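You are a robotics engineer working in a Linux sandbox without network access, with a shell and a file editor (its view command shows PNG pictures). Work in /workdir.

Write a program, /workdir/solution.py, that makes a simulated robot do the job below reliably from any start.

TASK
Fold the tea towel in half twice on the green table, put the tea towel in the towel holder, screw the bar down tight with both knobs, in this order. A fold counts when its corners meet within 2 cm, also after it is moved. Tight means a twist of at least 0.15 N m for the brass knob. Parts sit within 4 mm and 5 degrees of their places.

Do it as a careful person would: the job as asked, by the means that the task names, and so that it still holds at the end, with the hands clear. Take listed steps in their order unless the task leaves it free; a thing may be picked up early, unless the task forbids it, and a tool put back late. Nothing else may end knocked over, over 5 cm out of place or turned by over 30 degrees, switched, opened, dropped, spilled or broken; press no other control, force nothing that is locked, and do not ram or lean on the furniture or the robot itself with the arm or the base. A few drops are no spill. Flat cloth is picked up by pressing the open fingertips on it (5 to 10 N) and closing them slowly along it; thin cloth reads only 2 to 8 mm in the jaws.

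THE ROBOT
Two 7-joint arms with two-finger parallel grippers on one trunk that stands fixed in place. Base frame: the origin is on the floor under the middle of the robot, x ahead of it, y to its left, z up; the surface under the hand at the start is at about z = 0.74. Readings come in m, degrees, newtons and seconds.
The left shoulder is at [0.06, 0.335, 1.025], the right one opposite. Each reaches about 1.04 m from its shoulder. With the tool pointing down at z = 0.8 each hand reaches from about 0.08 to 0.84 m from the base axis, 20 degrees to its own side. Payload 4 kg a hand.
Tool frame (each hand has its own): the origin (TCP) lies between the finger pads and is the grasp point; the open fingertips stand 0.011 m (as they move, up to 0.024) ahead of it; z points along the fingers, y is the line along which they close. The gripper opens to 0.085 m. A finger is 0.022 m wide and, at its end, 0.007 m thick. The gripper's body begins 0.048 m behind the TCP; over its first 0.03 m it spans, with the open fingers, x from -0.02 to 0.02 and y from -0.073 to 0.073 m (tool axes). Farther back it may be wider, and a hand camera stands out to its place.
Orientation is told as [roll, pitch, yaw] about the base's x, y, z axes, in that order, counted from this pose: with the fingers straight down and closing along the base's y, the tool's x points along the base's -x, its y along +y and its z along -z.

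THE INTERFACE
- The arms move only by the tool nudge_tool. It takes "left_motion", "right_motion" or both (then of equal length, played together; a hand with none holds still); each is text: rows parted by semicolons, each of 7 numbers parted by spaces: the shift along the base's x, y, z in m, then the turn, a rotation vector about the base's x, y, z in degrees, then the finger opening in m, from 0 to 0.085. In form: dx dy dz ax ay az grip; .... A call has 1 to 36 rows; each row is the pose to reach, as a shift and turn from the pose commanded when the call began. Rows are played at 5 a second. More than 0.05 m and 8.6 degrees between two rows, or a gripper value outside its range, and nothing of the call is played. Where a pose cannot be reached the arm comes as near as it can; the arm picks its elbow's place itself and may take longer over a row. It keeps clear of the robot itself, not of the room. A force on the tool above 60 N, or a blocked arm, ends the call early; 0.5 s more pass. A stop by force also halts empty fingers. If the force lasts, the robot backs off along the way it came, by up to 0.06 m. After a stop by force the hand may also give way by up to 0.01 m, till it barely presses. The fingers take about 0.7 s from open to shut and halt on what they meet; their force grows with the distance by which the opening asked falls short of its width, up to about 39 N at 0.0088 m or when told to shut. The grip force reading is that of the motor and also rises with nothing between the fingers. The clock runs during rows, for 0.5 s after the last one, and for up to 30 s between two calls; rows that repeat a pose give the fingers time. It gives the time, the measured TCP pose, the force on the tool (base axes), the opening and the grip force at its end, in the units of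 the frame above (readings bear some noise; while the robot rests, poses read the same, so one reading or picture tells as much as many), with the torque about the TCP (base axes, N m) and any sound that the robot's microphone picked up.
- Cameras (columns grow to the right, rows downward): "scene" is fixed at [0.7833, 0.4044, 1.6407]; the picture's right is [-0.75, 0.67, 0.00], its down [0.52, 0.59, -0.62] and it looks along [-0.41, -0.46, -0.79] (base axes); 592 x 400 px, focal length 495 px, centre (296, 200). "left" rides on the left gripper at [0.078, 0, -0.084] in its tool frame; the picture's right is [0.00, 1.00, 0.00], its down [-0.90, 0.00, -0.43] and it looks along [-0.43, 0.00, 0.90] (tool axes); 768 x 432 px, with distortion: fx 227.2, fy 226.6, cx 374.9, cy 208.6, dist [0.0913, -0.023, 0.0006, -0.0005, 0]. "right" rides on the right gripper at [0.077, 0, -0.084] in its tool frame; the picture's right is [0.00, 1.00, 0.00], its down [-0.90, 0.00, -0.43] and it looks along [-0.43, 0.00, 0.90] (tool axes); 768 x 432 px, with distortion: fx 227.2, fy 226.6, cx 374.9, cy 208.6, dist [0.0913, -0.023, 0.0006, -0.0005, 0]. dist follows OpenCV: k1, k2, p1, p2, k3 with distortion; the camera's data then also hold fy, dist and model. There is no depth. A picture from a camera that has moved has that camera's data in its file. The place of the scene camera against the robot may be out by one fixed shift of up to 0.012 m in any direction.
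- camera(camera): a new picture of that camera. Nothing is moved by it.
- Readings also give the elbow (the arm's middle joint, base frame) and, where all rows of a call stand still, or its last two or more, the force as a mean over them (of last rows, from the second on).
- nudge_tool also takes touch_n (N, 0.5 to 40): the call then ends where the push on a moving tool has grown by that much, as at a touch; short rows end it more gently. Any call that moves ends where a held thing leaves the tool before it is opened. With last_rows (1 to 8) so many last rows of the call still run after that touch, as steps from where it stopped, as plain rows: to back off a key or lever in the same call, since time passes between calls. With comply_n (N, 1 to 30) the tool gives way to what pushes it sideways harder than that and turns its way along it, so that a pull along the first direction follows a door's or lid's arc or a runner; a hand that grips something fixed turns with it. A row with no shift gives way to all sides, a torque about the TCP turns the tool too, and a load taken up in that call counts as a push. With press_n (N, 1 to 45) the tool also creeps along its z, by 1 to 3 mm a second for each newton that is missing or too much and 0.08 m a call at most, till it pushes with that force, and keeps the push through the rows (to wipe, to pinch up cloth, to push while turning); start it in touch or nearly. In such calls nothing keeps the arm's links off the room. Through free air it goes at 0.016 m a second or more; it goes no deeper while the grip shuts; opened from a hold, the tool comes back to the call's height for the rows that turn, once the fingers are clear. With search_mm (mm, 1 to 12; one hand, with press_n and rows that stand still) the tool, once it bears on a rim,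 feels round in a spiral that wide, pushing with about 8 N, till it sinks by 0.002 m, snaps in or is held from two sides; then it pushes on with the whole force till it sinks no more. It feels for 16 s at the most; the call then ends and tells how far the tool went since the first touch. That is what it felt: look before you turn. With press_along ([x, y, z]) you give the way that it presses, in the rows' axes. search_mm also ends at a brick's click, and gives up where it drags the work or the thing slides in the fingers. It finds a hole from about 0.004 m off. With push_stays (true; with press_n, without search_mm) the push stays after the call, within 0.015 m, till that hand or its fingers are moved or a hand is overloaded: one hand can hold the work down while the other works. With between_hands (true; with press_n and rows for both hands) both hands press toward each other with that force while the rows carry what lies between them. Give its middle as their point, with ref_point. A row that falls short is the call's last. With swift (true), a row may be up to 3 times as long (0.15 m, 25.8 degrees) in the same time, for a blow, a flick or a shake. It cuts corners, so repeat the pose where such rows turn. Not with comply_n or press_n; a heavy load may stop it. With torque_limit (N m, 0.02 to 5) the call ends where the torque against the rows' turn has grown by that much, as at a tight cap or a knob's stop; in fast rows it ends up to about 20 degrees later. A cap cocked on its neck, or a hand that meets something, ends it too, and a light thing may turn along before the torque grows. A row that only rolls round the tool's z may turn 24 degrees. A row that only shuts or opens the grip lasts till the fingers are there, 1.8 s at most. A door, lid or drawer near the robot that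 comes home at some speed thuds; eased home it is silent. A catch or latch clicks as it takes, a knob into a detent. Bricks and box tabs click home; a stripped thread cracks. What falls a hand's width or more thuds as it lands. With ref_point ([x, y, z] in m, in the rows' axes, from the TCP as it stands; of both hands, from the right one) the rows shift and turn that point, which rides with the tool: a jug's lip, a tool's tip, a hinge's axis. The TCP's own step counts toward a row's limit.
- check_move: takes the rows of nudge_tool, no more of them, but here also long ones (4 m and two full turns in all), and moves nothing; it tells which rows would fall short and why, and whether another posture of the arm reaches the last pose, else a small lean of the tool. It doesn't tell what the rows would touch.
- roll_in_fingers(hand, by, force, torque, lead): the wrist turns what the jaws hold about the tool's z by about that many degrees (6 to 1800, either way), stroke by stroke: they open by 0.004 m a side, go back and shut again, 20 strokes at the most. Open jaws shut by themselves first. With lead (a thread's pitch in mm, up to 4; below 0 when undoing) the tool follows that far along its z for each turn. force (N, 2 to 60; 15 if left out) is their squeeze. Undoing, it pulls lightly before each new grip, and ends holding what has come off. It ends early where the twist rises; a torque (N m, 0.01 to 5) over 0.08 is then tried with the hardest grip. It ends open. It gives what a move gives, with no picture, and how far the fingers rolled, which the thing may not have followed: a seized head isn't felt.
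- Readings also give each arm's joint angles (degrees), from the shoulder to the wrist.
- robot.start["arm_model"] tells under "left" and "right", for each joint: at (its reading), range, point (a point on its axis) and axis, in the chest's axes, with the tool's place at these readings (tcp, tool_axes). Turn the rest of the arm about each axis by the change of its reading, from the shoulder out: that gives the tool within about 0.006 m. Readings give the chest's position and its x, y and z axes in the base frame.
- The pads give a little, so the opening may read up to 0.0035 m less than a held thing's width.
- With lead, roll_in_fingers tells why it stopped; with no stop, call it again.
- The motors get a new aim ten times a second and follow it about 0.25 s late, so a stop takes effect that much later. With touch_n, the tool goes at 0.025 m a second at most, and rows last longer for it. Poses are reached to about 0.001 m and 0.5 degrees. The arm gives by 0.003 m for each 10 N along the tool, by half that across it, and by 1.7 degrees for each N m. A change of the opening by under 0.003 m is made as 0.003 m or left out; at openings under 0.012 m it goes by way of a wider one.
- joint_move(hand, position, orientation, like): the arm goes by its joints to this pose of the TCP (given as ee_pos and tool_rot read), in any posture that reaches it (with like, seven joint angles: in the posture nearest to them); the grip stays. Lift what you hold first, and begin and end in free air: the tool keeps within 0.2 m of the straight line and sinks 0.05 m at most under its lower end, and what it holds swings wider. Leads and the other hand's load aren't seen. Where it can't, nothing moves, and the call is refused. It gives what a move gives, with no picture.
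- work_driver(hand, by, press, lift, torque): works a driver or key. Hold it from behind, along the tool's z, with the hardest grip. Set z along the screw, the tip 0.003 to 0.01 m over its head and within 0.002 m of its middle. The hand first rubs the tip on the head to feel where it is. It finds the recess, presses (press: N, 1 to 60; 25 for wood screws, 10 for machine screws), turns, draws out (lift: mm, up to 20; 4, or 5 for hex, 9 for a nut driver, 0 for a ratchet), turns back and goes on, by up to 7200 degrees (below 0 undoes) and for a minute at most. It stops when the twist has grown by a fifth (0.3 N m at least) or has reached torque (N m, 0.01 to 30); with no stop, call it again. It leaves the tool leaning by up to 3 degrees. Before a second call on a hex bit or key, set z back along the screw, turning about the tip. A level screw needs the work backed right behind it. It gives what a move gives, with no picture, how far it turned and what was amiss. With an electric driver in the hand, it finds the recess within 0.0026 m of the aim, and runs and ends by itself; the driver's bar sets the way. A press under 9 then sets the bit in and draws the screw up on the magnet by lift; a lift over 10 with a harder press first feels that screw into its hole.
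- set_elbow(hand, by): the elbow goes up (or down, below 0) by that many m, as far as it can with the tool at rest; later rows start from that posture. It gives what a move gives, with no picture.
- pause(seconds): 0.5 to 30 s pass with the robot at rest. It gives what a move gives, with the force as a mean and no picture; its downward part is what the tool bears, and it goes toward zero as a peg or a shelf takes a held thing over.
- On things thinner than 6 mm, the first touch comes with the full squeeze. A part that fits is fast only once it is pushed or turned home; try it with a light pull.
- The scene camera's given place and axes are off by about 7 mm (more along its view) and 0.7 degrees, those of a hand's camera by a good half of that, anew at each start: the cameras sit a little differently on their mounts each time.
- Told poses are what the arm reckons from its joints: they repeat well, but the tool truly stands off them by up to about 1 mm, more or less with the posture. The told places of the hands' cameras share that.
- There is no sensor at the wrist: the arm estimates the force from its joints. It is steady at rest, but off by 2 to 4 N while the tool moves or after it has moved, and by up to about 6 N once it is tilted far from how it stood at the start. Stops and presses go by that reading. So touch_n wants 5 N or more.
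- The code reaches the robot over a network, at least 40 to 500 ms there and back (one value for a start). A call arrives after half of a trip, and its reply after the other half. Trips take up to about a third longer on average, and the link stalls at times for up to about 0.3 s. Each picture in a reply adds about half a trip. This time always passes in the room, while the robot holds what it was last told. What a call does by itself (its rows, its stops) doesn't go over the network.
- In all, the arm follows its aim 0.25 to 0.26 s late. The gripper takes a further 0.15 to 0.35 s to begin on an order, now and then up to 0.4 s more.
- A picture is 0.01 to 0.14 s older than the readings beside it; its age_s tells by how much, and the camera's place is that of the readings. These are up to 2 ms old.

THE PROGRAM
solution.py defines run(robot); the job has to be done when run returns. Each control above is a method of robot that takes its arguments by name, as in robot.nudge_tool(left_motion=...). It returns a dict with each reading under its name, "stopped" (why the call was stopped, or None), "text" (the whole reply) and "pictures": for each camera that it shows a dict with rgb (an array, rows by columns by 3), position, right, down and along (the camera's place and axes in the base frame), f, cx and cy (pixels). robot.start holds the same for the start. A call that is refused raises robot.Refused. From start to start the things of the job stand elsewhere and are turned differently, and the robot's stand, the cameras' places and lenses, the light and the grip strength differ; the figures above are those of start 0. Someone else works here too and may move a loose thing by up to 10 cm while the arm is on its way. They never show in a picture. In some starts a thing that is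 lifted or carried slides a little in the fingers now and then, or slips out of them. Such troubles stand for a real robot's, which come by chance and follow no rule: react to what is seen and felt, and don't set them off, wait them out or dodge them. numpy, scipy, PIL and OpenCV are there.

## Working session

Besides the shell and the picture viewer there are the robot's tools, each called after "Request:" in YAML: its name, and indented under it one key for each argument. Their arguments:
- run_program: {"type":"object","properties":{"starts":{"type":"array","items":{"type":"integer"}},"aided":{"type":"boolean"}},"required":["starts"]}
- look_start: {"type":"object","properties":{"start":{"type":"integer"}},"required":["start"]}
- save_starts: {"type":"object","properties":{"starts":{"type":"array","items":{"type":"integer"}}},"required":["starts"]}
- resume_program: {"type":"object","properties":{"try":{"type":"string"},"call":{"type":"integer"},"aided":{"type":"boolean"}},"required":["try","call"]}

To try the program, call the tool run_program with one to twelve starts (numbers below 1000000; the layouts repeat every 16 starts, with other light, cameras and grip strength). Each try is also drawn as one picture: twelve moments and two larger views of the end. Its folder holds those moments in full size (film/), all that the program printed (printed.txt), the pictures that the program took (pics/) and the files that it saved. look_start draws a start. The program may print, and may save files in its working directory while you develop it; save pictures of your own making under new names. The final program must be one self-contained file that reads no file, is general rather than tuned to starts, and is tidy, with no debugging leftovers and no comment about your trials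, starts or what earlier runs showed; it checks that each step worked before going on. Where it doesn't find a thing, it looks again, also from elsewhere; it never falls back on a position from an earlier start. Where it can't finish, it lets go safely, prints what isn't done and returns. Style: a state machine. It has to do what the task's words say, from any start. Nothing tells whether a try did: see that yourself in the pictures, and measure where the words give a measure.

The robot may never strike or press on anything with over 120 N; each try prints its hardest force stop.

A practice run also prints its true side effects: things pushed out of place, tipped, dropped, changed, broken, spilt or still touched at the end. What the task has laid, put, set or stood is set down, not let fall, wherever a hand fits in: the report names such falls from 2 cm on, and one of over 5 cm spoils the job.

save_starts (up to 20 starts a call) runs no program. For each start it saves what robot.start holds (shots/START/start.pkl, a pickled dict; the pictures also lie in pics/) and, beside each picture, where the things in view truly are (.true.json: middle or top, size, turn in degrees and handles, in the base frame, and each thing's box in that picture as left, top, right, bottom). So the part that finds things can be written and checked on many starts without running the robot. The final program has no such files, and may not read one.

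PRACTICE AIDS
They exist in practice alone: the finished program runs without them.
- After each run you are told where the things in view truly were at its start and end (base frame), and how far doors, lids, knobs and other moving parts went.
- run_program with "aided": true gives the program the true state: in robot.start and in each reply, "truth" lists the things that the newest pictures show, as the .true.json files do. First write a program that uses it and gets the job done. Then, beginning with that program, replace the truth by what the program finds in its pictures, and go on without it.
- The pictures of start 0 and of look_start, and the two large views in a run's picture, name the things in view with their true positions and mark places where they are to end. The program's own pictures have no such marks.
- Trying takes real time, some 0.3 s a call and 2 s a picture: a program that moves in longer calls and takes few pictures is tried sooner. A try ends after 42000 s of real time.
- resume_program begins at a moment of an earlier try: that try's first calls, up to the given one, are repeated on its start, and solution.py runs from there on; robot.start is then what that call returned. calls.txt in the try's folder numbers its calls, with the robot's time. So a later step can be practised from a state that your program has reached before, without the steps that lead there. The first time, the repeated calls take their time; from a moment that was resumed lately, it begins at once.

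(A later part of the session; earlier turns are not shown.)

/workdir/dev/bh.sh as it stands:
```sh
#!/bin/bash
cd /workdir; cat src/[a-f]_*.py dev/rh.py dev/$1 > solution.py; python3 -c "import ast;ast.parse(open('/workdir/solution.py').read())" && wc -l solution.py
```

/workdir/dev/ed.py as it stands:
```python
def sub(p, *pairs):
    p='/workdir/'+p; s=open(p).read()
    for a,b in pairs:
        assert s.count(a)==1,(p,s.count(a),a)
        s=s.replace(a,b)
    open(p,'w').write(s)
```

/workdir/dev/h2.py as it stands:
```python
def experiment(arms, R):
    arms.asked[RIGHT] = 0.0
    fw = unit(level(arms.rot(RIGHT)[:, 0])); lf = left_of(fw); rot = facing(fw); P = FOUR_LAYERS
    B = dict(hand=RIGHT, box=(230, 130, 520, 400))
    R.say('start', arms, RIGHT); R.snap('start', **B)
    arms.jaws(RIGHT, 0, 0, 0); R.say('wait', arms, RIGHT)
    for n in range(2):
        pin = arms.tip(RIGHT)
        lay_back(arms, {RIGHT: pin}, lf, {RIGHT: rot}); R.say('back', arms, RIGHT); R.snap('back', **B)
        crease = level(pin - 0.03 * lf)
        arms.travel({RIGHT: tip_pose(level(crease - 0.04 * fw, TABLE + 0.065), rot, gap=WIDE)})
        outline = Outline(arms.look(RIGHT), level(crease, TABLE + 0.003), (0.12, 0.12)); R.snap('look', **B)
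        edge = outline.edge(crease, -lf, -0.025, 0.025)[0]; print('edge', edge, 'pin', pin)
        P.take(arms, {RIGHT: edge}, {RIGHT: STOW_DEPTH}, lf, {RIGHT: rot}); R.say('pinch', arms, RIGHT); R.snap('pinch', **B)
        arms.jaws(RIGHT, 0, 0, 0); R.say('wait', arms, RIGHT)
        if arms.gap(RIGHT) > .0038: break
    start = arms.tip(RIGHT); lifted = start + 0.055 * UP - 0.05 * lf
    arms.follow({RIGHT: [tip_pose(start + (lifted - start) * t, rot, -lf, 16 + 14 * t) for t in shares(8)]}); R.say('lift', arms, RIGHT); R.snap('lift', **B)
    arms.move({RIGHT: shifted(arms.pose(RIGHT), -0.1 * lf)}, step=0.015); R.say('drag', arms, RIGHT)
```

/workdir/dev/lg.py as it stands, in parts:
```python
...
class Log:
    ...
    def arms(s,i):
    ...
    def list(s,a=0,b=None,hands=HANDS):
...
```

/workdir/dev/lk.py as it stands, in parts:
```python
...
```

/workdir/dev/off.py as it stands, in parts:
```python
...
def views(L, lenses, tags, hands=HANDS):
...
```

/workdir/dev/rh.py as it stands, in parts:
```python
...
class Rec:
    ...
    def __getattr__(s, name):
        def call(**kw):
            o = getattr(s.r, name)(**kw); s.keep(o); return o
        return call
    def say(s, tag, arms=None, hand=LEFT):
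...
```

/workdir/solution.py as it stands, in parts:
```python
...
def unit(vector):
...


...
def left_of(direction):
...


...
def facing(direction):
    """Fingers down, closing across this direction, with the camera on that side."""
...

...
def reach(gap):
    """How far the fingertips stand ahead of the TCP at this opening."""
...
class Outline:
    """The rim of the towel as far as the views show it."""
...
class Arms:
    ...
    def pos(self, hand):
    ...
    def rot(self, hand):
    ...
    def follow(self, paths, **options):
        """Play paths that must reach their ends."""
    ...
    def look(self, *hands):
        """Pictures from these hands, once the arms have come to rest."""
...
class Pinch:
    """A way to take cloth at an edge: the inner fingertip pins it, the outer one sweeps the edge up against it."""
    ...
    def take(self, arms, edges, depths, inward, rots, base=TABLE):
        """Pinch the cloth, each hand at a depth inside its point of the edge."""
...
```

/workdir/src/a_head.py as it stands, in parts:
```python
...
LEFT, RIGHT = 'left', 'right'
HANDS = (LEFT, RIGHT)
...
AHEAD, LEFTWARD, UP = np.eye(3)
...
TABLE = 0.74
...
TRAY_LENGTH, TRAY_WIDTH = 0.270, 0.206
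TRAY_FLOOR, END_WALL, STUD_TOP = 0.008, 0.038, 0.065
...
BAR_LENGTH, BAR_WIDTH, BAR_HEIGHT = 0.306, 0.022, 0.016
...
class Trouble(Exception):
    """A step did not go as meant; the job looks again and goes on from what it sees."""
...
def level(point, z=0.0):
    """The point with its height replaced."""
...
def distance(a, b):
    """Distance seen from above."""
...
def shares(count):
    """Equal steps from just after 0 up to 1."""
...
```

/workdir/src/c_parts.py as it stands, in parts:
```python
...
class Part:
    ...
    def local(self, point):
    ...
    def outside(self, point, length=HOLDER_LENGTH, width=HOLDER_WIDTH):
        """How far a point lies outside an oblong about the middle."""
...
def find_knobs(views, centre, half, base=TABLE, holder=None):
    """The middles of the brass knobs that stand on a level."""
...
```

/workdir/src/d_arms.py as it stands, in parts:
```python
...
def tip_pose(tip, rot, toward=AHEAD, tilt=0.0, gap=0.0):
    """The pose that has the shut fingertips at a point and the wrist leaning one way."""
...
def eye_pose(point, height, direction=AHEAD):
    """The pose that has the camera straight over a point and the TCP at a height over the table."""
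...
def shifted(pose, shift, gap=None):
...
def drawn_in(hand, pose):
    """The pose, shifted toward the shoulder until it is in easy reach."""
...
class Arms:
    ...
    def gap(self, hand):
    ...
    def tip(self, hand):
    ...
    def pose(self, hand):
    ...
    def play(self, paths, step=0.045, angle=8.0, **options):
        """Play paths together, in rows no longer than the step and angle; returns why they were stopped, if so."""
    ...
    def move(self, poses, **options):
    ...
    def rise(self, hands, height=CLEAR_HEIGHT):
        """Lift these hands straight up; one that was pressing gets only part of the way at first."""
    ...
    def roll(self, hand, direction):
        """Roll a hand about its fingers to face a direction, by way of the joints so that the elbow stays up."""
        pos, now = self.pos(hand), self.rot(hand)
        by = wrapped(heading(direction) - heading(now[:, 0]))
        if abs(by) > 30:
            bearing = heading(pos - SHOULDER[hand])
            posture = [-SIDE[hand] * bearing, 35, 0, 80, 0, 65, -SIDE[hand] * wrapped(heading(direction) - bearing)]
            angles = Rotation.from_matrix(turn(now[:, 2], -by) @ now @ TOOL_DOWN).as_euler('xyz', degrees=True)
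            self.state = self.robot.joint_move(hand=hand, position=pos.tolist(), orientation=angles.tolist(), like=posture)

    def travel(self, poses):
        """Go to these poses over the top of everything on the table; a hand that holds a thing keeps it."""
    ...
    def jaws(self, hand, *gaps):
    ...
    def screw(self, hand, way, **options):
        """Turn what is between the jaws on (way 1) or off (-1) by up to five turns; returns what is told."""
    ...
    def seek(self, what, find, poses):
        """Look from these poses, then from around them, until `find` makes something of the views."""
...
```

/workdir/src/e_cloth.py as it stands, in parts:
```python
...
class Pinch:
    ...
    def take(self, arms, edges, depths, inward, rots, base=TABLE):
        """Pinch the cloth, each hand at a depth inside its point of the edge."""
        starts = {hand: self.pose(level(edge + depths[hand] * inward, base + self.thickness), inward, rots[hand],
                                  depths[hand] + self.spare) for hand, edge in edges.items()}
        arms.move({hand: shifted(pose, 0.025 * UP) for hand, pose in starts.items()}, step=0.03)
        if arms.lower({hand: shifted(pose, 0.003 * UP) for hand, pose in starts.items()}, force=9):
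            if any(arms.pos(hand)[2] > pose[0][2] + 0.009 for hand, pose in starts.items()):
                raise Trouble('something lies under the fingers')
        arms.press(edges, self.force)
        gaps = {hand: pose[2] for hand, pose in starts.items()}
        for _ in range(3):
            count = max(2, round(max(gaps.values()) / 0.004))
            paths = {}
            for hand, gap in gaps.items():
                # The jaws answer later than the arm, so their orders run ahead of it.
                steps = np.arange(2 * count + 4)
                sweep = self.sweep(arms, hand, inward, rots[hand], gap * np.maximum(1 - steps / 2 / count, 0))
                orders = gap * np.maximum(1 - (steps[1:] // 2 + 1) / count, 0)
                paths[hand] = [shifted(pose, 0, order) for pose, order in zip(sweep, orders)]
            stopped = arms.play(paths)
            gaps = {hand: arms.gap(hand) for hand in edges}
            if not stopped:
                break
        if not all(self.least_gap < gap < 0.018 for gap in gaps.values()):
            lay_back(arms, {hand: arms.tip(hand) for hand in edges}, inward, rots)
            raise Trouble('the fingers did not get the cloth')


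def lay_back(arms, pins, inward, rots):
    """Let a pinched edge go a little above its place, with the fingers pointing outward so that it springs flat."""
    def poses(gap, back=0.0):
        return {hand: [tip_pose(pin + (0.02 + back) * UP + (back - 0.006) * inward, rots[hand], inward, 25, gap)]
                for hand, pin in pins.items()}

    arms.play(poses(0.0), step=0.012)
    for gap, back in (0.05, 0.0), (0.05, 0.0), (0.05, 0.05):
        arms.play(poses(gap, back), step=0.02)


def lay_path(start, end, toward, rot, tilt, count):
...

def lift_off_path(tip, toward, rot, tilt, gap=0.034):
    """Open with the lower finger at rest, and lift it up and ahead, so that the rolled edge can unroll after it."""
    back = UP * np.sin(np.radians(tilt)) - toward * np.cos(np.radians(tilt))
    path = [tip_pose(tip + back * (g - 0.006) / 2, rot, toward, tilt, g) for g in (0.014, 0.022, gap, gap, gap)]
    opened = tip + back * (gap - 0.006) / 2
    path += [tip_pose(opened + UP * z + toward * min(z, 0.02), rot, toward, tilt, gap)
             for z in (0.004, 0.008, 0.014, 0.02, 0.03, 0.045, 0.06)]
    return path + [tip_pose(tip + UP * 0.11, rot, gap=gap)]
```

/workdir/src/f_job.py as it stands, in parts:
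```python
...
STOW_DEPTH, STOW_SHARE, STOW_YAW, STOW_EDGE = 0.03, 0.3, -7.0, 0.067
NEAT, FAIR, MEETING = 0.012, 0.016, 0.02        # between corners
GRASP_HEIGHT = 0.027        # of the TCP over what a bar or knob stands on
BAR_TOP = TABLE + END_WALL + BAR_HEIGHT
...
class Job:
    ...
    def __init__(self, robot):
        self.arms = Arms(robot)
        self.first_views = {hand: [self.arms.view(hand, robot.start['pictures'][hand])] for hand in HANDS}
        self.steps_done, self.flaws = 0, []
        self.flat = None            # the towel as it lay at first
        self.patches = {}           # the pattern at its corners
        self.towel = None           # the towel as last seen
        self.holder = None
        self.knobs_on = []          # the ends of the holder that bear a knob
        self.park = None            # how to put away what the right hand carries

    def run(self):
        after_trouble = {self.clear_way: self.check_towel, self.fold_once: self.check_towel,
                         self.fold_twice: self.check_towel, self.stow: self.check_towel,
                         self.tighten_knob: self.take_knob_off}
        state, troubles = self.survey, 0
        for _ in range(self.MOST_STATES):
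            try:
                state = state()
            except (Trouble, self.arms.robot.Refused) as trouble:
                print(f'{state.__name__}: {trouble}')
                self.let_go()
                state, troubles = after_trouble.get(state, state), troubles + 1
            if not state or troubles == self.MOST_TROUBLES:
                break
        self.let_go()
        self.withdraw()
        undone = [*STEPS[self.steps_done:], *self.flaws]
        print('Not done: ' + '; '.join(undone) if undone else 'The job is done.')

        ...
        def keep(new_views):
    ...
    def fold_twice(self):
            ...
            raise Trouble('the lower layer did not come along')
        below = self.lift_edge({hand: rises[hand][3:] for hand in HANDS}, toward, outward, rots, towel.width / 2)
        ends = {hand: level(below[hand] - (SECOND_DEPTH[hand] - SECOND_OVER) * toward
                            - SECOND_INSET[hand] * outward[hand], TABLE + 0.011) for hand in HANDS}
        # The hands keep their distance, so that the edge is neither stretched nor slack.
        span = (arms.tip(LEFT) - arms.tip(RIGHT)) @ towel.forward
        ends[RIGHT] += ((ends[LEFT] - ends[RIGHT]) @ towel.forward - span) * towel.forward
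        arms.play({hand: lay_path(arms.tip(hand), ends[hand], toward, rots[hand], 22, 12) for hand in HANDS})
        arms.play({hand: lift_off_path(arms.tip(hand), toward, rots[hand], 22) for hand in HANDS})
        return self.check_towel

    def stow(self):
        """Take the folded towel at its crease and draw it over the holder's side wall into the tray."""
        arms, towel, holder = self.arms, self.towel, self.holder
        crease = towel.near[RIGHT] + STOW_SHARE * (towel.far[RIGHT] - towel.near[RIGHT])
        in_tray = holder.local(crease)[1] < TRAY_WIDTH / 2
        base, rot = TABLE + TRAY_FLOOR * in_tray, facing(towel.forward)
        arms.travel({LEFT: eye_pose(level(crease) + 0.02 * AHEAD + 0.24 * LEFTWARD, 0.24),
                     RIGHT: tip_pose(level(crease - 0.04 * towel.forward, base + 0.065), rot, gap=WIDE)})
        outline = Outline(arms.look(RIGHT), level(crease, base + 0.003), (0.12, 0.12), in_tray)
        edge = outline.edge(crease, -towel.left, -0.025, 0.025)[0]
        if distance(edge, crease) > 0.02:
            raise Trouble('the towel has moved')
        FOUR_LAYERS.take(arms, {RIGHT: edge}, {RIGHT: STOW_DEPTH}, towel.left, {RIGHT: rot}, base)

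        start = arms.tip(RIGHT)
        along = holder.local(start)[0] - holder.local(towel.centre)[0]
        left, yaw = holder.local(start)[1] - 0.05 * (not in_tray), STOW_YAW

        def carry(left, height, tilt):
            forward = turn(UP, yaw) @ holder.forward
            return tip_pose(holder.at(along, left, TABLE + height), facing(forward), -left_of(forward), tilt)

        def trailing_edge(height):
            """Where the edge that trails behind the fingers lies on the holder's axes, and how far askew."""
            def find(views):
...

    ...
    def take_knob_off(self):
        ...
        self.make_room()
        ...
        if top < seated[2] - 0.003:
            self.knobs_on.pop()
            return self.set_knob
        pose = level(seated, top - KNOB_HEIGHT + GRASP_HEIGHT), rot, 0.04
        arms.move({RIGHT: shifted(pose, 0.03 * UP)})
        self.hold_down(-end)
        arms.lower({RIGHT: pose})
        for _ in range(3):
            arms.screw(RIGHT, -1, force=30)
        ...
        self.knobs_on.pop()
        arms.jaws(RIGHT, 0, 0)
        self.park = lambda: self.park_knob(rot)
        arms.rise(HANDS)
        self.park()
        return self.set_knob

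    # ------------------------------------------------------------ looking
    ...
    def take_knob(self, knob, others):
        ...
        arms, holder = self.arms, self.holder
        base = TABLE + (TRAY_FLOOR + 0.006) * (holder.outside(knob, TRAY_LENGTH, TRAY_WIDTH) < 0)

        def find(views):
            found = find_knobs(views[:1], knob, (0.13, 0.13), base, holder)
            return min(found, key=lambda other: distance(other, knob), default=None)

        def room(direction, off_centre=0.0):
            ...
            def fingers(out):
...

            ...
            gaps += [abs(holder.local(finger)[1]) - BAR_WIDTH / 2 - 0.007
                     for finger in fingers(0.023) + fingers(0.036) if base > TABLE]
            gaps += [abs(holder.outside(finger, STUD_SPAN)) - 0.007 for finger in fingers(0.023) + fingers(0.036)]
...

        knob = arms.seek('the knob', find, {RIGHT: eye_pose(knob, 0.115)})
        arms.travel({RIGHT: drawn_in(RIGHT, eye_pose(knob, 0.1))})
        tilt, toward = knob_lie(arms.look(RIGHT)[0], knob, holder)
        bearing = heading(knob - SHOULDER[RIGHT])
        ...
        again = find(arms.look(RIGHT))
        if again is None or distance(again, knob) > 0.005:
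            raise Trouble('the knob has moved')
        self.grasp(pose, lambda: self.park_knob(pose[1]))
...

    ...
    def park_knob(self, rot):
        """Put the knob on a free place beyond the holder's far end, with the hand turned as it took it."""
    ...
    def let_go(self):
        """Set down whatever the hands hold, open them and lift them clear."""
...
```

```bash
cd /workdir; python3 - <<'E'
exec(open('/workdir/dev/lg.py').read())
g=Log('028_start6'); g.list(270,292)
for i in (280,283,285,286,287,288): print(i,g.state[i]['right_joint angles'],g.state[i]['right_elbow'])
print(g.L[283][2]['text'][-600:])
E
sed -n 1,122p src/c_parts.py
```

```text
270 tighten_ nudge 1  731s r[0.373,-0.266,0.86] r[0,1,125] g0.0 F[1,2,-1] 
271 take_kno nudge 11  735s l[0.482,0.239,0.94] r[0,0,180] g85.2 F[3,0,0] 
272 take_kno nudge 3  736s r[0.373,-0.266,0.859] r[0,1,125] g0.0 F[1,2,-1] 
273 take_kno joint 0 {'hand': 'right', 'position': [0.3732, -0.2655, 0.8594], 'orientation': [0.8668615542288303, 0.8535811572192809, -179.99144811787136], 'like': [12.511373737966737, 35, 0, 80, 0, 65, -12.51137373796675]} 740s l[0.482,0.239,0.94] r[0,0,180] g85.2 F[1,0,0] r[0.373,-0.265,0.859] r[1,1,-180] g0.0 F[0,1,-3] 
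274 take_kno nudge 1  741s r[0.372,-0.266,0.867] r[0,0,180] g0.0 F[0,1,-2] 
275 take_kno nudge 8 {'touch_n': 6} 744s r[0.372,-0.267,0.836] r[0,0,180] g0.0 F[-1,0,1] stopped in row 8 (right hand): the force on the tool changed
276 take_kno nudge 1  745s r[0.371,-0.267,0.851] r[0,0,-180] g40.1 F[2,1,-2] 
277 take_kno nudge 12  748s l[0.65,-0.179,0.818] r[14,15,-178] g0.0 F[0,1,2] 
278 take_kno nudge 5 {'touch_n': 6} 750s l[0.649,-0.175,0.802] r[13,15,-178] g0.0 F[0,1,2] stopped in row 5 (left hand): the force on the tool changed 
279 take_kno nudge 7 {'press_n': 12, 'press_along': [0, 0, -1], 'push_stays': True} 753s l[0.649,-0.175,0.802] r[14,15,-178] g0.0 F[-4,4,12] 
280 take_kno nudge 7 {'touch_n': 7} 755s r[0.372,-0.267,0.82] r[0,0,-180] g40.1 F[0,2,0] 
281 take_kno roll_ 0 {'hand': 'right', 'by': -1800, 'lead': -1.0, 'force': 30} 825s l[0.649,-0.175,0.802] r[14,15,-178] g0.0 F[-3,4,12] r[0.373,-0.264,0.824] r[0,0,60] g36.5 F[1,1,-1] 
282 take_kno roll_ 0 {'hand': 'right', 'by': -1800, 'lead': -1.0, 'force': 30} 893s l[0.649,-0.176,0.802] r[14,15,-178] g0.0 F[-3,4,11] r[0.373,-0.265,0.827] r[0,0,61] g35.3 F[1,1,0] 
283 take_kno roll_ 0 {'hand': 'right', 'by': -1800, 'lead': -1.0, 'force': 30} 960s l[0.649,-0.176,0.802] r[14,15,-178] g0.0 F[-4,4,12] r[0.373,-0.265,0.835] r[0,0,60] g22.8 F[-1,-1,-2] it has come off its thread and is still held
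284 take_kno nudge 2  962s r[0.373,-0.265,0.835] r[0,0,60] g22.8 F[-1,-1,-3] 
285 take_kno nudge 2  963s l[0.649,-0.175,0.841] r[13,15,-178] g0.0 F[1,2,-1] r[0.373,-0.265,0.85] r[0,0,60] g22.8 F[0,0,-3] 
286 take_kno nudge 1  964s l[0.649,-0.175,0.851] r[13,15,-178] g0.0 F[1,2,0] 
287 take_kno nudge 11  968s l[0.482,0.239,0.939] r[0,0,180] g85.2 F[1,1,0] 
288 take_kno nudge 8  970s r[0.499,-0.259,0.868] r[0,0,71] g22.8 F[1,0,-2] 
290 take_kno nudge 6  973s r[0.501,-0.257,0.869] r[0,0,71] g22.8 F[1,1,-2] 
280 [-4.7, 26.1, -20.5, 127.7, 18.3, 28.8, -30.0] [0.2421, -0.351, 1.4039]
283 [-36.7, 47.2, -74.3, 125.6, 58.3, 55.9, 167.6] [0.298, -0.5201, 1.3151]
285 [-38.3, 47.3, -78.1, 124.5, 56.7, 59.1, 168.3] [0.2929, -0.5271, 1.3148]
286 [-38.3, 47.3, -78.0, 124.5, 56.7, 59.1, 168.4] [0.2929, -0.5271, 1.3148]
287 [-38.3, 47.3, -78.0, 124.5, 56.7, 59.1, 168.4] [0.2929, -0.5271, 1.3148]
288 [-26.0, 90.5, -118.0, 100.6, 84.9, 117.3, 175.5] [0.432, -0.5271, 1.0271]
_joint angles: [40.8, 64.0, 0.8, 47.9, -1.0, 48.0, -40.2]
left_elbow: [0.35, 0.0871, 1.209]
right_ee_pos: [0.3729, -0.2654, 0.835]
right_tool_rot: [0.0, -0.2, 60.5]
right_ft_force: [-1.0, -1.2, -2.5]
right_wrist_torque: [0.14, -0.22, 0.11]
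right_finger_gap: 0.0228
right_gripper_force: 23.6
right_joint angles: [-36.7, 47.2, -74.3, 125.6, 58.3, 55.9, 167.6]
right_elbow: [0.298, -0.5201, 1.3151]
chest position: [-0.0003, 0.0, 1.0248]
chest axes: [[1.0, 0.0, 0.0003], [0.0, 1.0, -0.0001], [-0.0003, 0.0001, 1.0]]
fingers rolled: -720.0
strokes: 5
stopped: it has come off its thread and is still held

# ---------------------------------------------------------------- the rigid parts

class Part:
    """Where a long part lies: its middle and the direction of its length."""

    def __init__(self, near_end, far_end):
        self.centre = (near_end + far_end) / 2
        self.forward = unit(level(far_end - near_end))
        self.left = left_of(self.forward)
        self.span = distance(near_end, far_end)

    def at(self, forward=0.0, left=0.0, z=TABLE):
        return level(self.centre + forward * self.forward + left * self.left, z)

    def local(self, point):
        return np.array([self.forward, self.left]) @ (point - self.centre)

    def outside(self, point, length=HOLDER_LENGTH, width=HOLDER_WIDTH):
        """How far a point lies outside an oblong about the middle."""
        return (np.abs(self.local(point)) - (length / 2, width / 2)).max()


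def blobs(plan, mask, smallest, largest):
    """The middles and cells of the mask's roundish pieces whose width lies in a range."""
    labels, _ = ndimage.label(mask)
    for number, box in enumerate(ndimage.find_objects(labels), 1):
        cells = np.argwhere(labels[box] == number) + [box[0].start, box[1].start]
        if smallest < 2 * plan.step * np.sqrt(len(cells) / np.pi) < largest:
            narrow, long = np.linalg.eigvalsh(np.cov(cells.T))
            if long < 4 * narrow:
                yield plan.place(cells.mean(axis=0)), cells


def holes(plan):
    """Black spots of the size of the bar's holes, in brown wood."""
    light = plan.light + plan.red
    around = cv2.morphologyEx(np.where(plan.seen, light, -3), cv2.MORPH_CLOSE, disc(0.006 / plan.step))
    darker = np.where(plan.seen, around - light, 0)
    black = darker > np.maximum(0.35, 0.5 * ndimage.maximum_filter(darker, int(0.008 / plan.step)))
    brown = plan.mean_near(plan.red > 0.2, plan.seen & (darker < 0.2), 0.007)
    return [spot for spot, cells in blobs(plan, black, 0.004, 0.011) if brown[tuple(cells.T)].mean() > 0.75]


def crossing(eye, spot, other_eye, other_spot):
    """The point that two cameras see in these directions, or None if the rays miss each other."""
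    ray, other_ray = unit(spot - eye), unit(other_spot - other_eye)
    (far, other_far), *_ = np.linalg.lstsq(np.column_stack([ray, -other_ray]), other_eye - eye, rcond=None)
    point, other_point = eye + far * ray, other_eye + other_far * other_ray
    return (point + other_point) / 2 if np.linalg.norm(point - other_point) < 0.003 else None


def find_bar(views, centre, half):
    """The bar, by two holes that show in two views and the dark wood between them, or None."""
    sights = [[(view.place, spot) for spot in holes(Map([view], level(centre, TABLE + 0.03), half))] for view in views]
    points = [crossing(*sight, *other) for sight in sights[0] for others in sights[1:] for other in others]
    points = sorted((p for p in points if p is not None and 0.006 < p[2] - TABLE < 0.09), key=lambda p: p[0])
    best = 0.7, None
    for near, far in combinations(points, 2):
        misfit = abs(np.linalg.norm(far - near) - STUD_SPAN)
        if misfit < 0.008:
            plan = Map(views[:2], (near + far) / 2, (STUD_SPAN / 2 - 0.015, 0.003), unit(far - near), left_of(unit(far - near)))
            wooden = plan.seen & (plan.red > 0.2) & (plan.blue > -0.62) & (plan.blue < 0.03)
            share = wooden.sum() / max(plan.seen.sum(), plan.seen.size / 3) - 10 * misfit
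            if share > best[0]:
                best = share, (near, far)
    return best[1]


def holes_near(view, expected):
    """The directions in which the holes nearest to these points show, or None."""
    spots = holes(Map([view], np.mean(expected, axis=0), (0.22, 0.22)))
    rays = []
    for point in expected:
        seen = [view.place + (spot - view.place) * (point - view.place)[2] / (spot - view.place)[2] for spot in spots]
        nearest = min(seen, key=lambda spot: distance(spot, point), default=None)
        if nearest is None or distance(nearest, point) > 0.045:
            return None
        rays.append(nearest)
    return np.array(rays)


def knob_mask(plan, holder):
    """Where knobs show. Off the holder there is no light wood, so there the pale glare on a knob counts too."""
    brass, outside = plan.brass(), np.zeros(plan.shape, bool)
    if holder:
        box = np.array([holder.at(x * HOLDER_LENGTH / 2, y * HOLDER_WIDTH / 2, TABLE + z * END_WALL)
                        for x in (-1, 1) for y in (-1, 1) for z in (0, 1)])
        inside = np.any([plan.behind(view, [box]) for view in plan.views], axis=0)
        outside = ~plan.within(inside, 0.002)
        glare = ((plan.red - plan.blue > 0.45) | (plan.red > 0.1) & (plan.light > 0.1)) & ~plan.dark_wood()
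        glare &= outside & plan.within(brass & outside, 0.02) & ~plan.within(plan.whites(), 0.026)
        brass = brass & (inside | outside) | glare
    body = plan.morph(ndimage.binary_fill_holes(brass), cv2.MORPH_OPEN, 0.005)

    # Two knobs that touch are cut apart midway between their thickest places.
    labels, _ = ndimage.label(body)
    pair = outside & body & (np.bincount(labels.ravel())[labels] * plan.step ** 2 < 0.0015)
    depth = ndimage.distance_transform_edt(pair) * plan.step
    peaks = (depth > 0.007) & (depth == ndimage.maximum_filter(depth, int(0.015 / plan.step)))
    cores, _ = ndimage.label(plan.within(peaks, 0.006))
    owner = cores[tuple(ndimage.distance_transform_edt(cores == 0, return_distances=False, return_indices=True))]
    return body & ~(pair & (ndimage.maximum_filter(owner, 3) > owner))


def find_knobs(views, centre, half, base=TABLE, holder=None):
    """The middles of the brass knobs that stand on a level."""
    def stands_out(spot, cells):
        """Wood in the shade can look like brass, but it is redder and much like the wood around it."""
        blob = np.zeros(plan.shape, bool)
        blob[tuple(cells.T)] = True
        ring = plan.seen & plan.within(blob, 0.008) & ~plan.within(blob, 0.003)
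        if holder and holder.outside(spot) > 0.008 and plan.green()[ring].mean() > 0.5:
            return True
        return np.median(plan.blue[ring]) - np.median(plan.blue[blob]) > 2.5 * np.median(plan.red[blob]) - 0.25

    plan = Map(views, level(centre, base + KNOB_HEIGHT / 2), half)
    clear = ndimage.binary_erosion(plan.seen, iterations=2)
    return [spot for spot, cells in blobs(plan, knob_mask(plan, holder), 0.019, 0.038)
            if clear[tuple(cells.T)].all() and stands_out(spot, cells)]
```

```bash
cd /workdir; python3 - <<'E'
exec(open('/workdir/dev/ed.py').read())
s=open('src/e_cloth.py').read()
i=s.index('def lift_off_path')
s=s[:i]+'''def brush_off_path(tip, toward, rot, tilt, gap=0.034):
    """Open with the lower finger at rest; the upper one then passes low ahead and tips the rolled edge over."""
    back = UP * np.sin(np.radians(tilt)) - toward * np.cos(np.radians(tilt))
    path = [tip_pose(tip + back * (g - 0.006) / 2, rot, toward, tilt, g) for g in (0.014, 0.022, gap, gap, gap)]
    opened, end = tip + back * (gap - 0.006) / 2, tip + 0.045 * toward + 0.008 * UP
    path += [tip_pose(opened + (end - opened) * t, rot, toward, tilt * max(0, 1 - 1.6 * t), gap) for t in shares(8)]
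    return path + [tip_pose(end + UP * z, rot, gap=gap) for z in (0.015, 0.04, 0.07, 0.1)]
'''
open('src/e_cloth.py','w').write(s)
sub('src/e_cloth.py',("""        arms.play(poses(gap, back), step=0.02)
""","""        arms.play(poses(gap, back), step=0.02)
    arms.play({hand: [tip_pose(pin + 0.09 * UP + 0.044 * inward, rots[hand], gap=0.05)] for hand, pin in pins.items()})
"""))
sub('src/d_arms.py',("        if abs(by) > 30:\n","        if abs(by) > 30 or abs(self.state[hand + '_joint angles'][6]) > 160:\n"))
sub('src/f_job.py',("lift_off_path(arms","brush_off_path(arms"),
("            except (Trouble, self.arms.robot.Refused) as trouble:\n                print(f'{state.__name__}: {trouble}')",
 "            except Exception as trouble:    # whatever went wrong, the hands let go and the job looks again\n                print(f'{state.__name__}: {trouble}')"),
("""        for _ in range(3):
            arms.screw(RIGHT, -1, force=30)""","""        for _ in range(5):
            arms.screw(RIGHT, -1, force=30)"""),
("""        self.knobs_on.pop()
        arms.jaws(RIGHT, 0, 0)
        self.park = lambda: self.park_knob(rot)
        arms.rise(HANDS)
        self.park()
        return self.set_knob
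""","""        arms.jaws(RIGHT, 0, 0)
        self.knobs_on.pop()
        self.park = lambda: self.park_knob(rot)
        self.let_go()
        return self.set_knob
"""),
("""        start = arms.tip(RIGHT)
        along = holder""","""        start = arms.tip(RIGHT)
        arms.play({RIGHT: [shifted(arms.pose(RIGHT), z * UP) for z in (0.003, 0.006, 0.006, 0.006)]})
        if arms.gap(RIGHT) < ALL_LAYERS_GAP and self.thin_pinches < 2:
            self.thin_pinches += 1
            lay_back(arms, {RIGHT: start}, towel.left, {RIGHT: rot})
            raise Trouble('only the outer layer is in the fingers')
        along = holder"""),
("NEAT, FAIR, MEETING =","ALL_LAYERS_GAP = 0.0037     # with less between the jaws, the inner layers have slid out\nNEAT, FAIR, MEETING ="),
("        self.holder = None\n","        self.thin_pinches = 0\n        self.holder = None\n"),
("""        base = TABLE + (TRAY_FLOOR + 0.006) * (holder.outside(knob, TRAY_LENGTH, TRAY_WIDTH) < 0)

        def find(views):
            found = find_knobs(views[:1], knob, (0.13, 0.13), base, holder)
""","""
        def level_under(point):
            if holder.outside(point, TRAY_LENGTH, TRAY_WIDTH) > 0:
                return TABLE
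            return BAR_TOP if abs(holder.local(point)[1]) < BAR_WIDTH / 2 else TABLE + TRAY_FLOOR + 0.005

        def find(views):
            found = find_knobs(views[:1], knob, (0.13, 0.13), base, holder)
"""),
("""                     for finger in fingers(0.023) + fingers(0.036) if base > TABLE]""",
 """                     for finger in fingers(0.023) + fingers(0.036) if TABLE < base < BAR_TOP]"""),
("""        knob = arms.seek('the knob', find, {RIGHT: eye_pose(knob, 0.115)})
        arms.travel({RIGHT: drawn_in(RIGHT, eye_pose(knob, 0.1))})
""","""        base = level_under(knob)
        knob = arms.seek('the knob', find, {RIGHT: eye_pose(knob, base - TABLE + 0.115)})
        arms.travel({RIGHT: drawn_in(RIGHT, eye_pose(knob, base - TABLE + 0.1))})
"""),
("""        if again is None or distance(again, knob) > 0.005:
""","""        if base == TABLE and (again is None or distance(again, knob) > 0.005):
"""))
E
dev/bh.sh h2.py; python3 - <<'E'
exec(open('/workdir/dev/ed.py').read())
sub('/workdir/dev/h2.py',("arms.jaws(RIGHT, 0, 0, 0); R.say('wait', arms, RIGHT)\n    for n in range(2):\n        pin = arms.tip(RIGHT)\n","pin = arms.tip(RIGHT); test = lambda: (arms.play({RIGHT: [shifted(arms.pose(RIGHT), z * UP) for z in (0.003, 0.006, 0.006, 0.006)]}), R.say('test', arms, RIGHT))\n    test()\n    for n in range(2):\n"),
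("arms.jaws(RIGHT, 0, 0, 0); R.say('wait', arms, RIGHT)\n        if","pin = arms.tip(RIGHT); test()\n        if"))
E
dev/bh.sh h2.py; cat dev/h2.py
```

```text
1666 solution.py
1666 solution.py
def experiment(arms, R):
    arms.asked[RIGHT] = 0.0
    fw = unit(level(arms.rot(RIGHT)[:, 0])); lf = left_of(fw); rot = facing(fw); P = FOUR_LAYERS
    B = dict(hand=RIGHT, box=(230, 130, 520, 400))
    R.say('start', arms, RIGHT); R.snap('start', **B)
    arms.jaws(RIGHT, 0, 0, 0); R.say('wait', arms, RIGHT)
    for n in range(2):
        pin = arms.tip(RIGHT)
        lay_back(arms, {RIGHT: pin}, lf, {RIGHT: rot}); R.say('back', arms, RIGHT); R.snap('back', **B)
        crease = level(pin - 0.03 * lf)
        arms.travel({RIGHT: tip_pose(level(crease - 0.04 * fw, TABLE + 0.065), rot, gap=WIDE)})
        outline = Outline(arms.look(RIGHT), level(crease, TABLE + 0.003), (0.12, 0.12)); R.snap('look', **B)
        edge = outline.edge(crease, -lf, -0.025, 0.025)[0]; print('edge', edge, 'pin', pin)
        P.take(arms, {RIGHT: edge}, {RIGHT: STOW_DEPTH}, lf, {RIGHT: rot}); R.say('pinch', arms, RIGHT); R.snap('pinch', **B)
        arms.jaws(RIGHT, 0, 0, 0); R.say('wait', arms, RIGHT)
        if arms.gap(RIGHT) > .0038: break
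    start = arms.tip(RIGHT); lifted = start + 0.055 * UP - 0.05 * lf
    arms.follow({RIGHT: [tip_pose(start + (lifted - start) * t, rot, -lf, 16 + 14 * t) for t in shares(8)]}); R.say('lift', arms, RIGHT); R.snap('lift', **B)
    arms.move({RIGHT: shifted(arms.pose(RIGHT), -0.1 * lf)}, step=0.015); R.say('drag', arms, RIGHT)Traceback (most recent call last):
  File "<stdin>", line 2, in <module>
  File "<string>", line 2, in sub
FileNotFoundError: [Errno 2] No such file or directory: '/workdir//workdir/dev/h2.py'
```

Request:
resume_program:
  try: "028_start5"
  call: 110
  aided: true

```text
start 5: the program ran to its end; ended at 265 s after 10 calls; force stops 0; side effects: none; picture: runs/035_start5/film.png
truly, at the start (base frame, m): tea towel middle [0.585, 0.08, 0.741], its own corners [[0.802, -0.074, 0.741], [0.804, 0.237, 0.741], [0.366, 0.238, 0.741], [0.367, -0.077, 0.742]], 99% lying open; green table top [0.675, 0.29, 0.74], turned 90.0 degrees; towel holder top [0.515, -0.265, 0.748], turned -180.0 degrees; holder bar middle [0.515, -0.109, 0.748], turned -176.0 degrees; brass knob middle [0.759, -0.148, 0.749], turned 118.0 degrees; brass knob middle [0.72, -0.228, 0.749], turned 94.0 degrees; towel holder middle [0.515, -0.265, 0.772], turned -180.0 degrees
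truly, at the end (base frame, m): tea towel middle [0.517, 0.098, 0.743], its own corners [[0.618, 0.157, 0.747], [0.628, 0.165, 0.741], [0.63, 0.166, 0.743], [0.627, 0.17, 0.747]], 27% lying open; green table top [0.675, 0.29, 0.74], turned 90.0 degrees; towel holder top [0.515, -0.265, 0.748], turned -180.0 degrees; holder bar middle [0.515, -0.109, 0.748], turned -176.0 degrees; brass knob middle [0.759, -0.148, 0.749], turned 118.0 degrees; brass knob middle [0.72, -0.228, 0.749], turned 94.0 degrees; towel holder middle [0.515, -0.265, 0.772], turned -180.0 degrees; yellow t-shirt middle [0.601, 0.53, 0.742], its own corners (two of the hem, then the upper outer ends) [[0.369, 0.364, 0.742], [0.369, 0.697, 0.742], [0.716, 0.783, 0.743], [0.716, 0.278, 0.743]], the middle of its top edge [0.804, 0.53, 0.742], 100% lying open
start tip[468, 40, 742] g5.6 c1 [629, 166, 741] [[1,2,2],[0,4,6],[-10,-7,7]] max 15
wait tip[468, 40, 742] g5.6 c1 [629, 166, 741] [[1,2,2],[0,4,6],[-10,-7,7]] max 15
back tip[469, 56, 784] g50.0 c1 [628, 165, 741] [[2,1,2],[-1,5,6],[-10,-8,6]] max 16
Traceback (most recent call last):
  File "solution.py", line 1645, in run
    try: experiment(arms, R)
         ~~~~~~~~~~^^^^^^^^^
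  File "solution.py", line 1658, in experiment
    arms.travel({RIGHT: tip_pose(level(crease - 0.04 * fw, TABLE + 0.065), rot, gap=WIDE)})
    ~~~~~~~~~~~^^^^^^^^^^^^^^^^^^^^^^^^^^^^^^^^^^^^^^^^^^^^^^^^^^^^^^^^^^^^^^^^^^^^^^^^^^^^
  File "solution.py", line 744, in travel
    self.rise([hand for hand, pose in poses.items() if distance(self.pos(hand), pose[0]) > 0.04])
    ~~~~~~~~~^^^^^^^^^^^^^^^^^^^^^^^^^^^^^^^^^^^^^^^^^^^^^^^^^^^^^^^^^^^^^^^^^^^^^^^^^^^^^^^^^^^^
  File "solution.py", line 728, in rise
    stopped = low and go(low, step=0.03)
                      ~~^^^^^^^^^^^^^^^^
  File "solution.py", line 718, in follow
    raise Trouble(f'the {hand} hand fell short of its aim')
<run_path>.Trouble: the right hand fell short of its aim

real 115
```

Request:
resume_program:
  try: "028_start4"
  call: 95
  aided: true

```text
start 4: the program ran to its end; ended at 246 s after 10 calls; force stops 0; side effects: none; picture: runs/036_start4/film.png
truly, at the start (base frame, m): tea towel middle [0.585, 0.08, 0.741], its own corners [[0.802, -0.074, 0.741], [0.804, 0.237, 0.741], [0.366, 0.238, 0.741], [0.367, -0.077, 0.742]], 99% lying open; green table top [0.675, 0.29, 0.74], turned 90.0 degrees; towel holder top [0.515, -0.265, 0.748], turned -180.0 degrees; holder bar middle [0.514, -0.119, 0.748], turned -178.0 degrees; brass knob middle [0.726, -0.111, 0.749], turned 80.0 degrees; brass knob middle [0.754, -0.249, 0.749], turned 66.0 degrees; towel holder middle [0.515, -0.265, 0.772], turned -180.0 degrees
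truly, at the end (base frame, m): tea towel middle [0.525, 0.096, 0.743], its own corners [[0.626, 0.15, 0.747], [0.637, 0.163, 0.741], [0.64, 0.164, 0.743], [0.635, 0.166, 0.747]], 27% lying open; green table top [0.675, 0.29, 0.74], turned 90.0 degrees; towel holder top [0.515, -0.265, 0.748], turned -180.0 degrees; holder bar middle [0.514, -0.119, 0.748], turned -178.0 degrees; brass knob middle [0.726, -0.111, 0.749], turned 80.0 degrees; brass knob middle [0.754, -0.249, 0.749], turned 66.0 degrees; towel holder middle [0.515, -0.265, 0.772], turned -180.0 degrees; yellow t-shirt middle [0.601, 0.53, 0.742], its own corners (two of the hem, then the upper outer ends) [[0.369, 0.364, 0.742], [0.369, 0.697, 0.742], [0.716, 0.783, 0.743], [0.716, 0.278, 0.743]], the middle of its top edge [0.804, 0.53, 0.742], 100% lying open; filter leaflet middle [0.648, -0.15, 0.533], turned -90.0 degrees
start tip[472, 37, 742] g2.7 c1 [639, 163, 741] [[2,1,2],[-2,3,6],[-11,-10,6]] max 17
wait tip[472, 37, 742] g2.7 c1 [639, 163, 741] [[2,1,2],[-2,3,6],[-11,-10,6]] max 17
back tip[472, 51, 784] g49.6 c1 [637, 163, 741] [[3,1,2],[-2,3,6],[-11,-13,6]] max 20
Traceback (most recent call last):
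  File "solution.py", line 1645, in run
    try: experiment(arms, R)
         ~~~~~~~~~~^^^^^^^^^
  File "solution.py", line 1658, in experiment
    arms.travel({RIGHT: tip_pose(level(crease - 0.04 * fw, TABLE + 0.065), rot, gap=WIDE)})
    ~~~~~~~~~~~^^^^^^^^^^^^^^^^^^^^^^^^^^^^^^^^^^^^^^^^^^^^^^^^^^^^^^^^^^^^^^^^^^^^^^^^^^^^
  File "solution.py", line 744, in travel
    self.rise([hand for hand, pose in poses.items() if distance(self.pos(hand), pose[0]) > 0.04])
    ~~~~~~~~~^^^^^^^^^^^^^^^^^^^^^^^^^^^^^^^^^^^^^^^^^^^^^^^^^^^^^^^^^^^^^^^^^^^^^^^^^^^^^^^^^^^^
  File "solution.py", line 728, in rise
    stopped = low and go(low, step=0.03)
                      ~~^^^^^^^^^^^^^^^^
  File "solution.py", line 718, in follow
    raise Trouble(f'the {hand} hand fell short of its aim')
<run_path>.Trouble: the right hand fell short of its aim

real 119
```

```bash
cd /workdir; python3 - <<'E'
exec(open('/workdir/dev/ed.py').read())
sub('src/f_job.py',("eye_pose(level(crease) + 0.02 * AHEAD + 0.24 * LEFTWARD, 0.24)","eye_pose(level(crease) + 0.06 * AHEAD + 0.38 * LEFTWARD, 0.24)"))
sub('dev/h2.py',("arms.jaws(RIGHT, 0, 0, 0); R.say('wait', arms, RIGHT)\n    for n in range(2):\n        pin = arms.tip(RIGHT)\n","pin = arms.tip(RIGHT); test = lambda: (arms.play({RIGHT: [shifted(arms.pose(RIGHT), z * UP) for z in (0.003, 0.006, 0.006, 0.006)]}), R.say('test', arms, RIGHT))\n    test(); arms.move({LEFT: shifted(arms.pose(LEFT), .04 * AHEAD + .14 * LEFTWARD)})\n    for n in range(2):\n"),
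("arms.jaws(RIGHT, 0, 0, 0); R.say('wait', arms, RIGHT)\n        if","pin = arms.tip(RIGHT); test()\n        if"))
sub('dev/rh.py',("o = getattr(s.r, name)(**kw); s.keep(o); return o","o = getattr(s.r, name)(**kw); s.keep(o); [print('  NOTE', ln[:200]) for ln in o['text'].split('\\n') if 'short' in ln or 'stopped' in ln]; return o"))
E
dev/bh.sh h2.py
```

```text
1666 solution.py
```

Request:
resume_program:
  try: "028_start5"
  call: 110
  aided: true

```text
start 5: the program ran to its end; ended at 287 s after 21 calls; force stops 0; side effects: tea towel is still touched; picture: runs/037_start5/film.png
truly, at the start (base frame, m): tea towel middle [0.585, 0.08, 0.741], its own corners [[0.802, -0.074, 0.741], [0.804, 0.237, 0.741], [0.366, 0.238, 0.741], [0.367, -0.077, 0.742]], 99% lying open; green table top [0.675, 0.29, 0.74], turned 90.0 degrees; towel holder top [0.515, -0.265, 0.748], turned -180.0 degrees; holder bar middle [0.515, -0.109, 0.748], turned -176.0 degrees; brass knob middle [0.759, -0.148, 0.749], turned 118.0 degrees; brass knob middle [0.72, -0.228, 0.749], turned 94.0 degrees; towel holder middle [0.515, -0.265, 0.772], turned -180.0 degrees
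truly, at the end (base frame, m): tea towel middle [0.504, -0.052, 0.761], its own corners [[0.581, 0.009, 0.747], [0.601, 0.026, 0.741], [0.602, 0.028, 0.743], [0.598, 0.031, 0.748]], 23% lying open; green table top [0.675, 0.29, 0.74], turned 90.0 degrees; towel holder top [0.515, -0.265, 0.748], turned -180.0 degrees; holder bar middle [0.515, -0.109, 0.748], turned -176.0 degrees; brass knob middle [0.759, -0.148, 0.749], turned 118.0 degrees; brass knob middle [0.72, -0.228, 0.749], turned 94.0 degrees; towel holder middle [0.515, -0.265, 0.772], turned -180.0 degrees; yellow t-shirt middle [0.601, 0.53, 0.742], its own corners (two of the hem, then the upper outer ends) [[0.369, 0.364, 0.742], [0.369, 0.697, 0.742], [0.716, 0.783, 0.743], [0.716, 0.278, 0.743]], the middle of its top edge [0.804, 0.53, 0.742], 100% lying open
start tip[468, 40, 742] g5.6 c1 [629, 166, 741] [[1,2,2],[0,4,6],[-10,-7,7]] max 15
test tip[466, 42, 743] g2.4 c1 [630, 166, 741] [[1,1,2],[0,4,8],[-13,-6,8]] max 17
back tip[469, 85, 834] g50.0 c1 [627, 166, 741] [[1,2,2],[-2,5,5],[-17,-7,6]] max 21
edge [0.46767581 0.01954075 0.        ] pin [0.46840588 0.04044733 0.74248424]
pinch tip[470, 48, 744] g6.4 c1 [636, 166, 741] [[2,1,2],[-2,5,6],[-18,-8,6]] max 22
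test tip[469, 48, 748] g4.4 c1 [636, 166, 741] [[2,1,2],[-2,5,6],[-18,-9,6]] max 23
lift tip[467, -2, 801] g2.7 c1 [611, 118, 741] [[1,2,2],[-3,5,6],[-21,-14,6]] max 27
drag tip[463, -103, 801] g2.7 c1 [601, 26, 741] [[1,2,2],[-3,5,7],[-20,-17,6]] max 29
real 329
```

Request:
resume_program:
  try: "028_start4"
  call: 95
  aided: true

```text
start 4: the program ran to its end; ended at 304 s after 36 calls; force stops 0; side effects: tea towel is still touched; picture: runs/038_start4/film.png
truly, at the start (base frame, m): tea towel middle [0.585, 0.08, 0.741], its own corners [[0.802, -0.074, 0.741], [0.804, 0.237, 0.741], [0.366, 0.238, 0.741], [0.367, -0.077, 0.742]], 99% lying open; green table top [0.675, 0.29, 0.74], turned 90.0 degrees; towel holder top [0.515, -0.265, 0.748], turned -180.0 degrees; holder bar middle [0.514, -0.119, 0.748], turned -178.0 degrees; brass knob middle [0.726, -0.111, 0.749], turned 80.0 degrees; brass knob middle [0.754, -0.249, 0.749], turned 66.0 degrees; towel holder middle [0.515, -0.265, 0.772], turned -180.0 degrees
truly, at the end (base frame, m): tea towel middle [0.504, -0.035, 0.757], its own corners [[0.59, 0.023, 0.748], [0.603, 0.045, 0.741], [0.606, 0.046, 0.743], [0.601, 0.047, 0.747]], 24% lying open; green table top [0.675, 0.29, 0.74], turned 90.0 degrees; towel holder top [0.515, -0.265, 0.748], turned -180.0 degrees; holder bar middle [0.514, -0.119, 0.748], turned -178.0 degrees; brass knob middle [0.726, -0.111, 0.749], turned 80.0 degrees; brass knob middle [0.754, -0.249, 0.749], turned 66.0 degrees; towel holder middle [0.515, -0.265, 0.772], turned -180.0 degrees; yellow t-shirt middle [0.601, 0.53, 0.742], its own corners (two of the hem, then the upper outer ends) [[0.369, 0.364, 0.742], [0.369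, 0.697, 0.742], [0.716, 0.783, 0.743], [0.716, 0.278, 0.743]], the middle of its top edge [0.804, 0.53, 0.742], 100% lying open; filter leaflet middle [0.648, -0.15, 0.533], turned -90.0 degrees
start tip[472, 37, 742] g2.7 c1 [639, 163, 741] [[2,1,2],[-2,3,6],[-11,-10,6]] max 17
test tip[471, 38, 746] g2.7 c1 [639, 163, 741] [[2,1,2],[-2,3,6],[-11,-10,6]] max 17
back tip[473, 83, 832] g49.6 c1 [637, 163, 741] [[2,1,2],[-2,3,6],[-12,-12,6]] max 20
edge [0.47128047 0.02059409 0.        ] pin [0.47191782 0.03718467 0.74195351]
pinch tip[473, 48, 742] g2.7 c1 [644, 167, 741] [[3,1,2],[-2,3,6],[-13,-12,7]] max 21
test tip[472, 48, 746] g2.4 c1 [645, 167, 741] [[2,1,2],[-2,3,6],[-13,-12,7]] max 20
back tip[474, 92, 832] g50.3 c1 [641, 167, 741] [[3,1,2],[-2,3,6],[-12,-13,6]] max 21
edge [0.47262803 0.03117429 0.        ] pin [0.4732725  0.04795009 0.74224134]
pinch tip[474, 58, 742] g3.2 c1 [650, 171, 741] [[3,0,2],[-1,2,6],[-15,-14,7]] max 23
test tip[473, 59, 746] g2.4 c1 [651, 170, 741] [[2,1,2],[-2,3,6],[-15,-14,7]] max 23
lift tip[471, 8, 800] g2.4 c1 [620, 130, 741] [[2,1,2],[-3,3,6],[-16,-19,7]] max 27
drag tip[467, -91, 800] g2.4 c1 [603, 45, 741] [[3,1,2],[-2,2,6],[-13,-22,7]] max 28
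real 639
```

```bash
cd /workdir; cat > dev/h3.py <<'E'
def experiment(arms, R):
    fw = unit(level(arms.rot(RIGHT)[:, 0])); lf = left_of(fw); rot = facing(fw)
    P = Pinch(V['t'], V['f'], V.get('lean', 16), V.get('spare', 0.012), 0); print(V)
    crease = level(arms.tip(RIGHT) + 0.04 * fw)
    outline = Outline(arms.look(RIGHT), level(crease, TABLE + 0.003), (0.12, 0.12))
    edge = outline.edge(crease, -lf, -0.025, 0.025)[0]
    R.say('start', arms, RIGHT)
    press = arms.press
    def press2(*a, **k):
        press(*a, **k); Rr = arms.rot(RIGHT); gp = arms.gap(RIGHT); c = arms.pos(RIGHT) + Rr[:, 2] * reach(gp); s = abs(Rr[2, 1])
        print('pressed in %.1f out %.1f T%s' % (1000 * (c[2] + s * gp / 2 - .74), 1000 * (c[2] - s * (gp / 2 + .007) - .74), arms.state['right_wrist_torque']))
    arms.press = press2
    P.take(arms, {RIGHT: edge}, {RIGHT: V['d']}, lf, {RIGHT: rot}); R.say('pinch F%s' % arms.state['right_ft_force'], arms, RIGHT)
    start = arms.tip(RIGHT); lifted = start + 0.055 * UP - 0.05 * lf
    arms.follow({RIGHT: [tip_pose(start + (lifted - start) * t, rot, -lf, 16 + 14 * t) for t in shares(8)]}); R.say('lift', arms, RIGHT)
E
cat > dev/hv.sh <<'E'
#!/bin/bash
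cd /workdir; dev/bh.sh $1 >/dev/null; echo "V = dict($2)" >> solution.py
E
chmod +x dev/hv.sh; dev/hv.sh h3.py "t=0.0035,f=10,d=0.03"
```

```text
(no output)
```

Request:
resume_program:
  try: "028_start4"
  call: 89
  aided: true

```text
start 4: the program ran to its end; ended at 233 s after 7 calls; force stops 0; side effects: tea towel is still touched; picture: runs/039_start4/film.png
truly, at the start (base frame, m): tea towel middle [0.585, 0.08, 0.741], its own corners [[0.802, -0.074, 0.741], [0.804, 0.237, 0.741], [0.366, 0.238, 0.741], [0.367, -0.077, 0.742]], 99% lying open; green table top [0.675, 0.29, 0.74], turned 90.0 degrees; towel holder top [0.515, -0.265, 0.748], turned -180.0 degrees; holder bar middle [0.514, -0.119, 0.748], turned -178.0 degrees; brass knob middle [0.726, -0.111, 0.749], turned 80.0 degrees; brass knob middle [0.754, -0.249, 0.749], turned 66.0 degrees; towel holder middle [0.515, -0.265, 0.772], turned -180.0 degrees
truly, at the end (base frame, m): tea towel middle [0.513, 0.049, 0.754], its own corners [[0.601, 0.108, 0.747], [0.617, 0.126, 0.741], [0.62, 0.127, 0.743], [0.61, 0.129, 0.746]], 25% lying open; green table top [0.675, 0.29, 0.74], turned 90.0 degrees; towel holder top [0.515, -0.265, 0.748], turned -180.0 degrees; holder bar middle [0.514, -0.119, 0.748], turned -178.0 degrees; brass knob middle [0.726, -0.111, 0.749], turned 80.0 degrees; brass knob middle [0.754, -0.249, 0.749], turned 66.0 degrees; towel holder middle [0.515, -0.265, 0.772], turned -180.0 degrees; filter leaflet middle [0.648, -0.15, 0.533], turned -90.0 degrees; yellow t-shirt middle [0.601, 0.53, 0.742], its own corners (two of the hem, then the upper outer ends) [[0.369, 0.364, 0.742], [0.369, 0.697, 0.742], [0.716, 0.783, 0.743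], [0.716, 0.278, 0.743]], the middle of its top edge [0.804, 0.53, 0.742], 100% lying open
{'t': 0.0035, 'f': 10, 'd': 0.03}
start tip[431, 14, 805] g85.2 c1 [630, 164, 741] [[2,1,2],[-2,3,5],[-7,-7,6]] max 13
pressed in 3.9 out 0.6 T[-0.05, 0.21, 0.09]
pinch F[2.3, -2.6, 5.8] tip[473, 38, 742] g4.4 c1 [632, 165, 741] [[3,0,2],[-4,3,5],[-11,-7,6]] max 16
lift tip[471, -11, 793] g2.0 c1 [617, 126, 741] [[3,1,2],[-7,3,5],[-16,-18,6]] max 27
real 203
```

```bash
cd /workdir; dev/hv.sh h3.py "t=0.0035,f=18,d=0.03"
```

```text
(no output)
```

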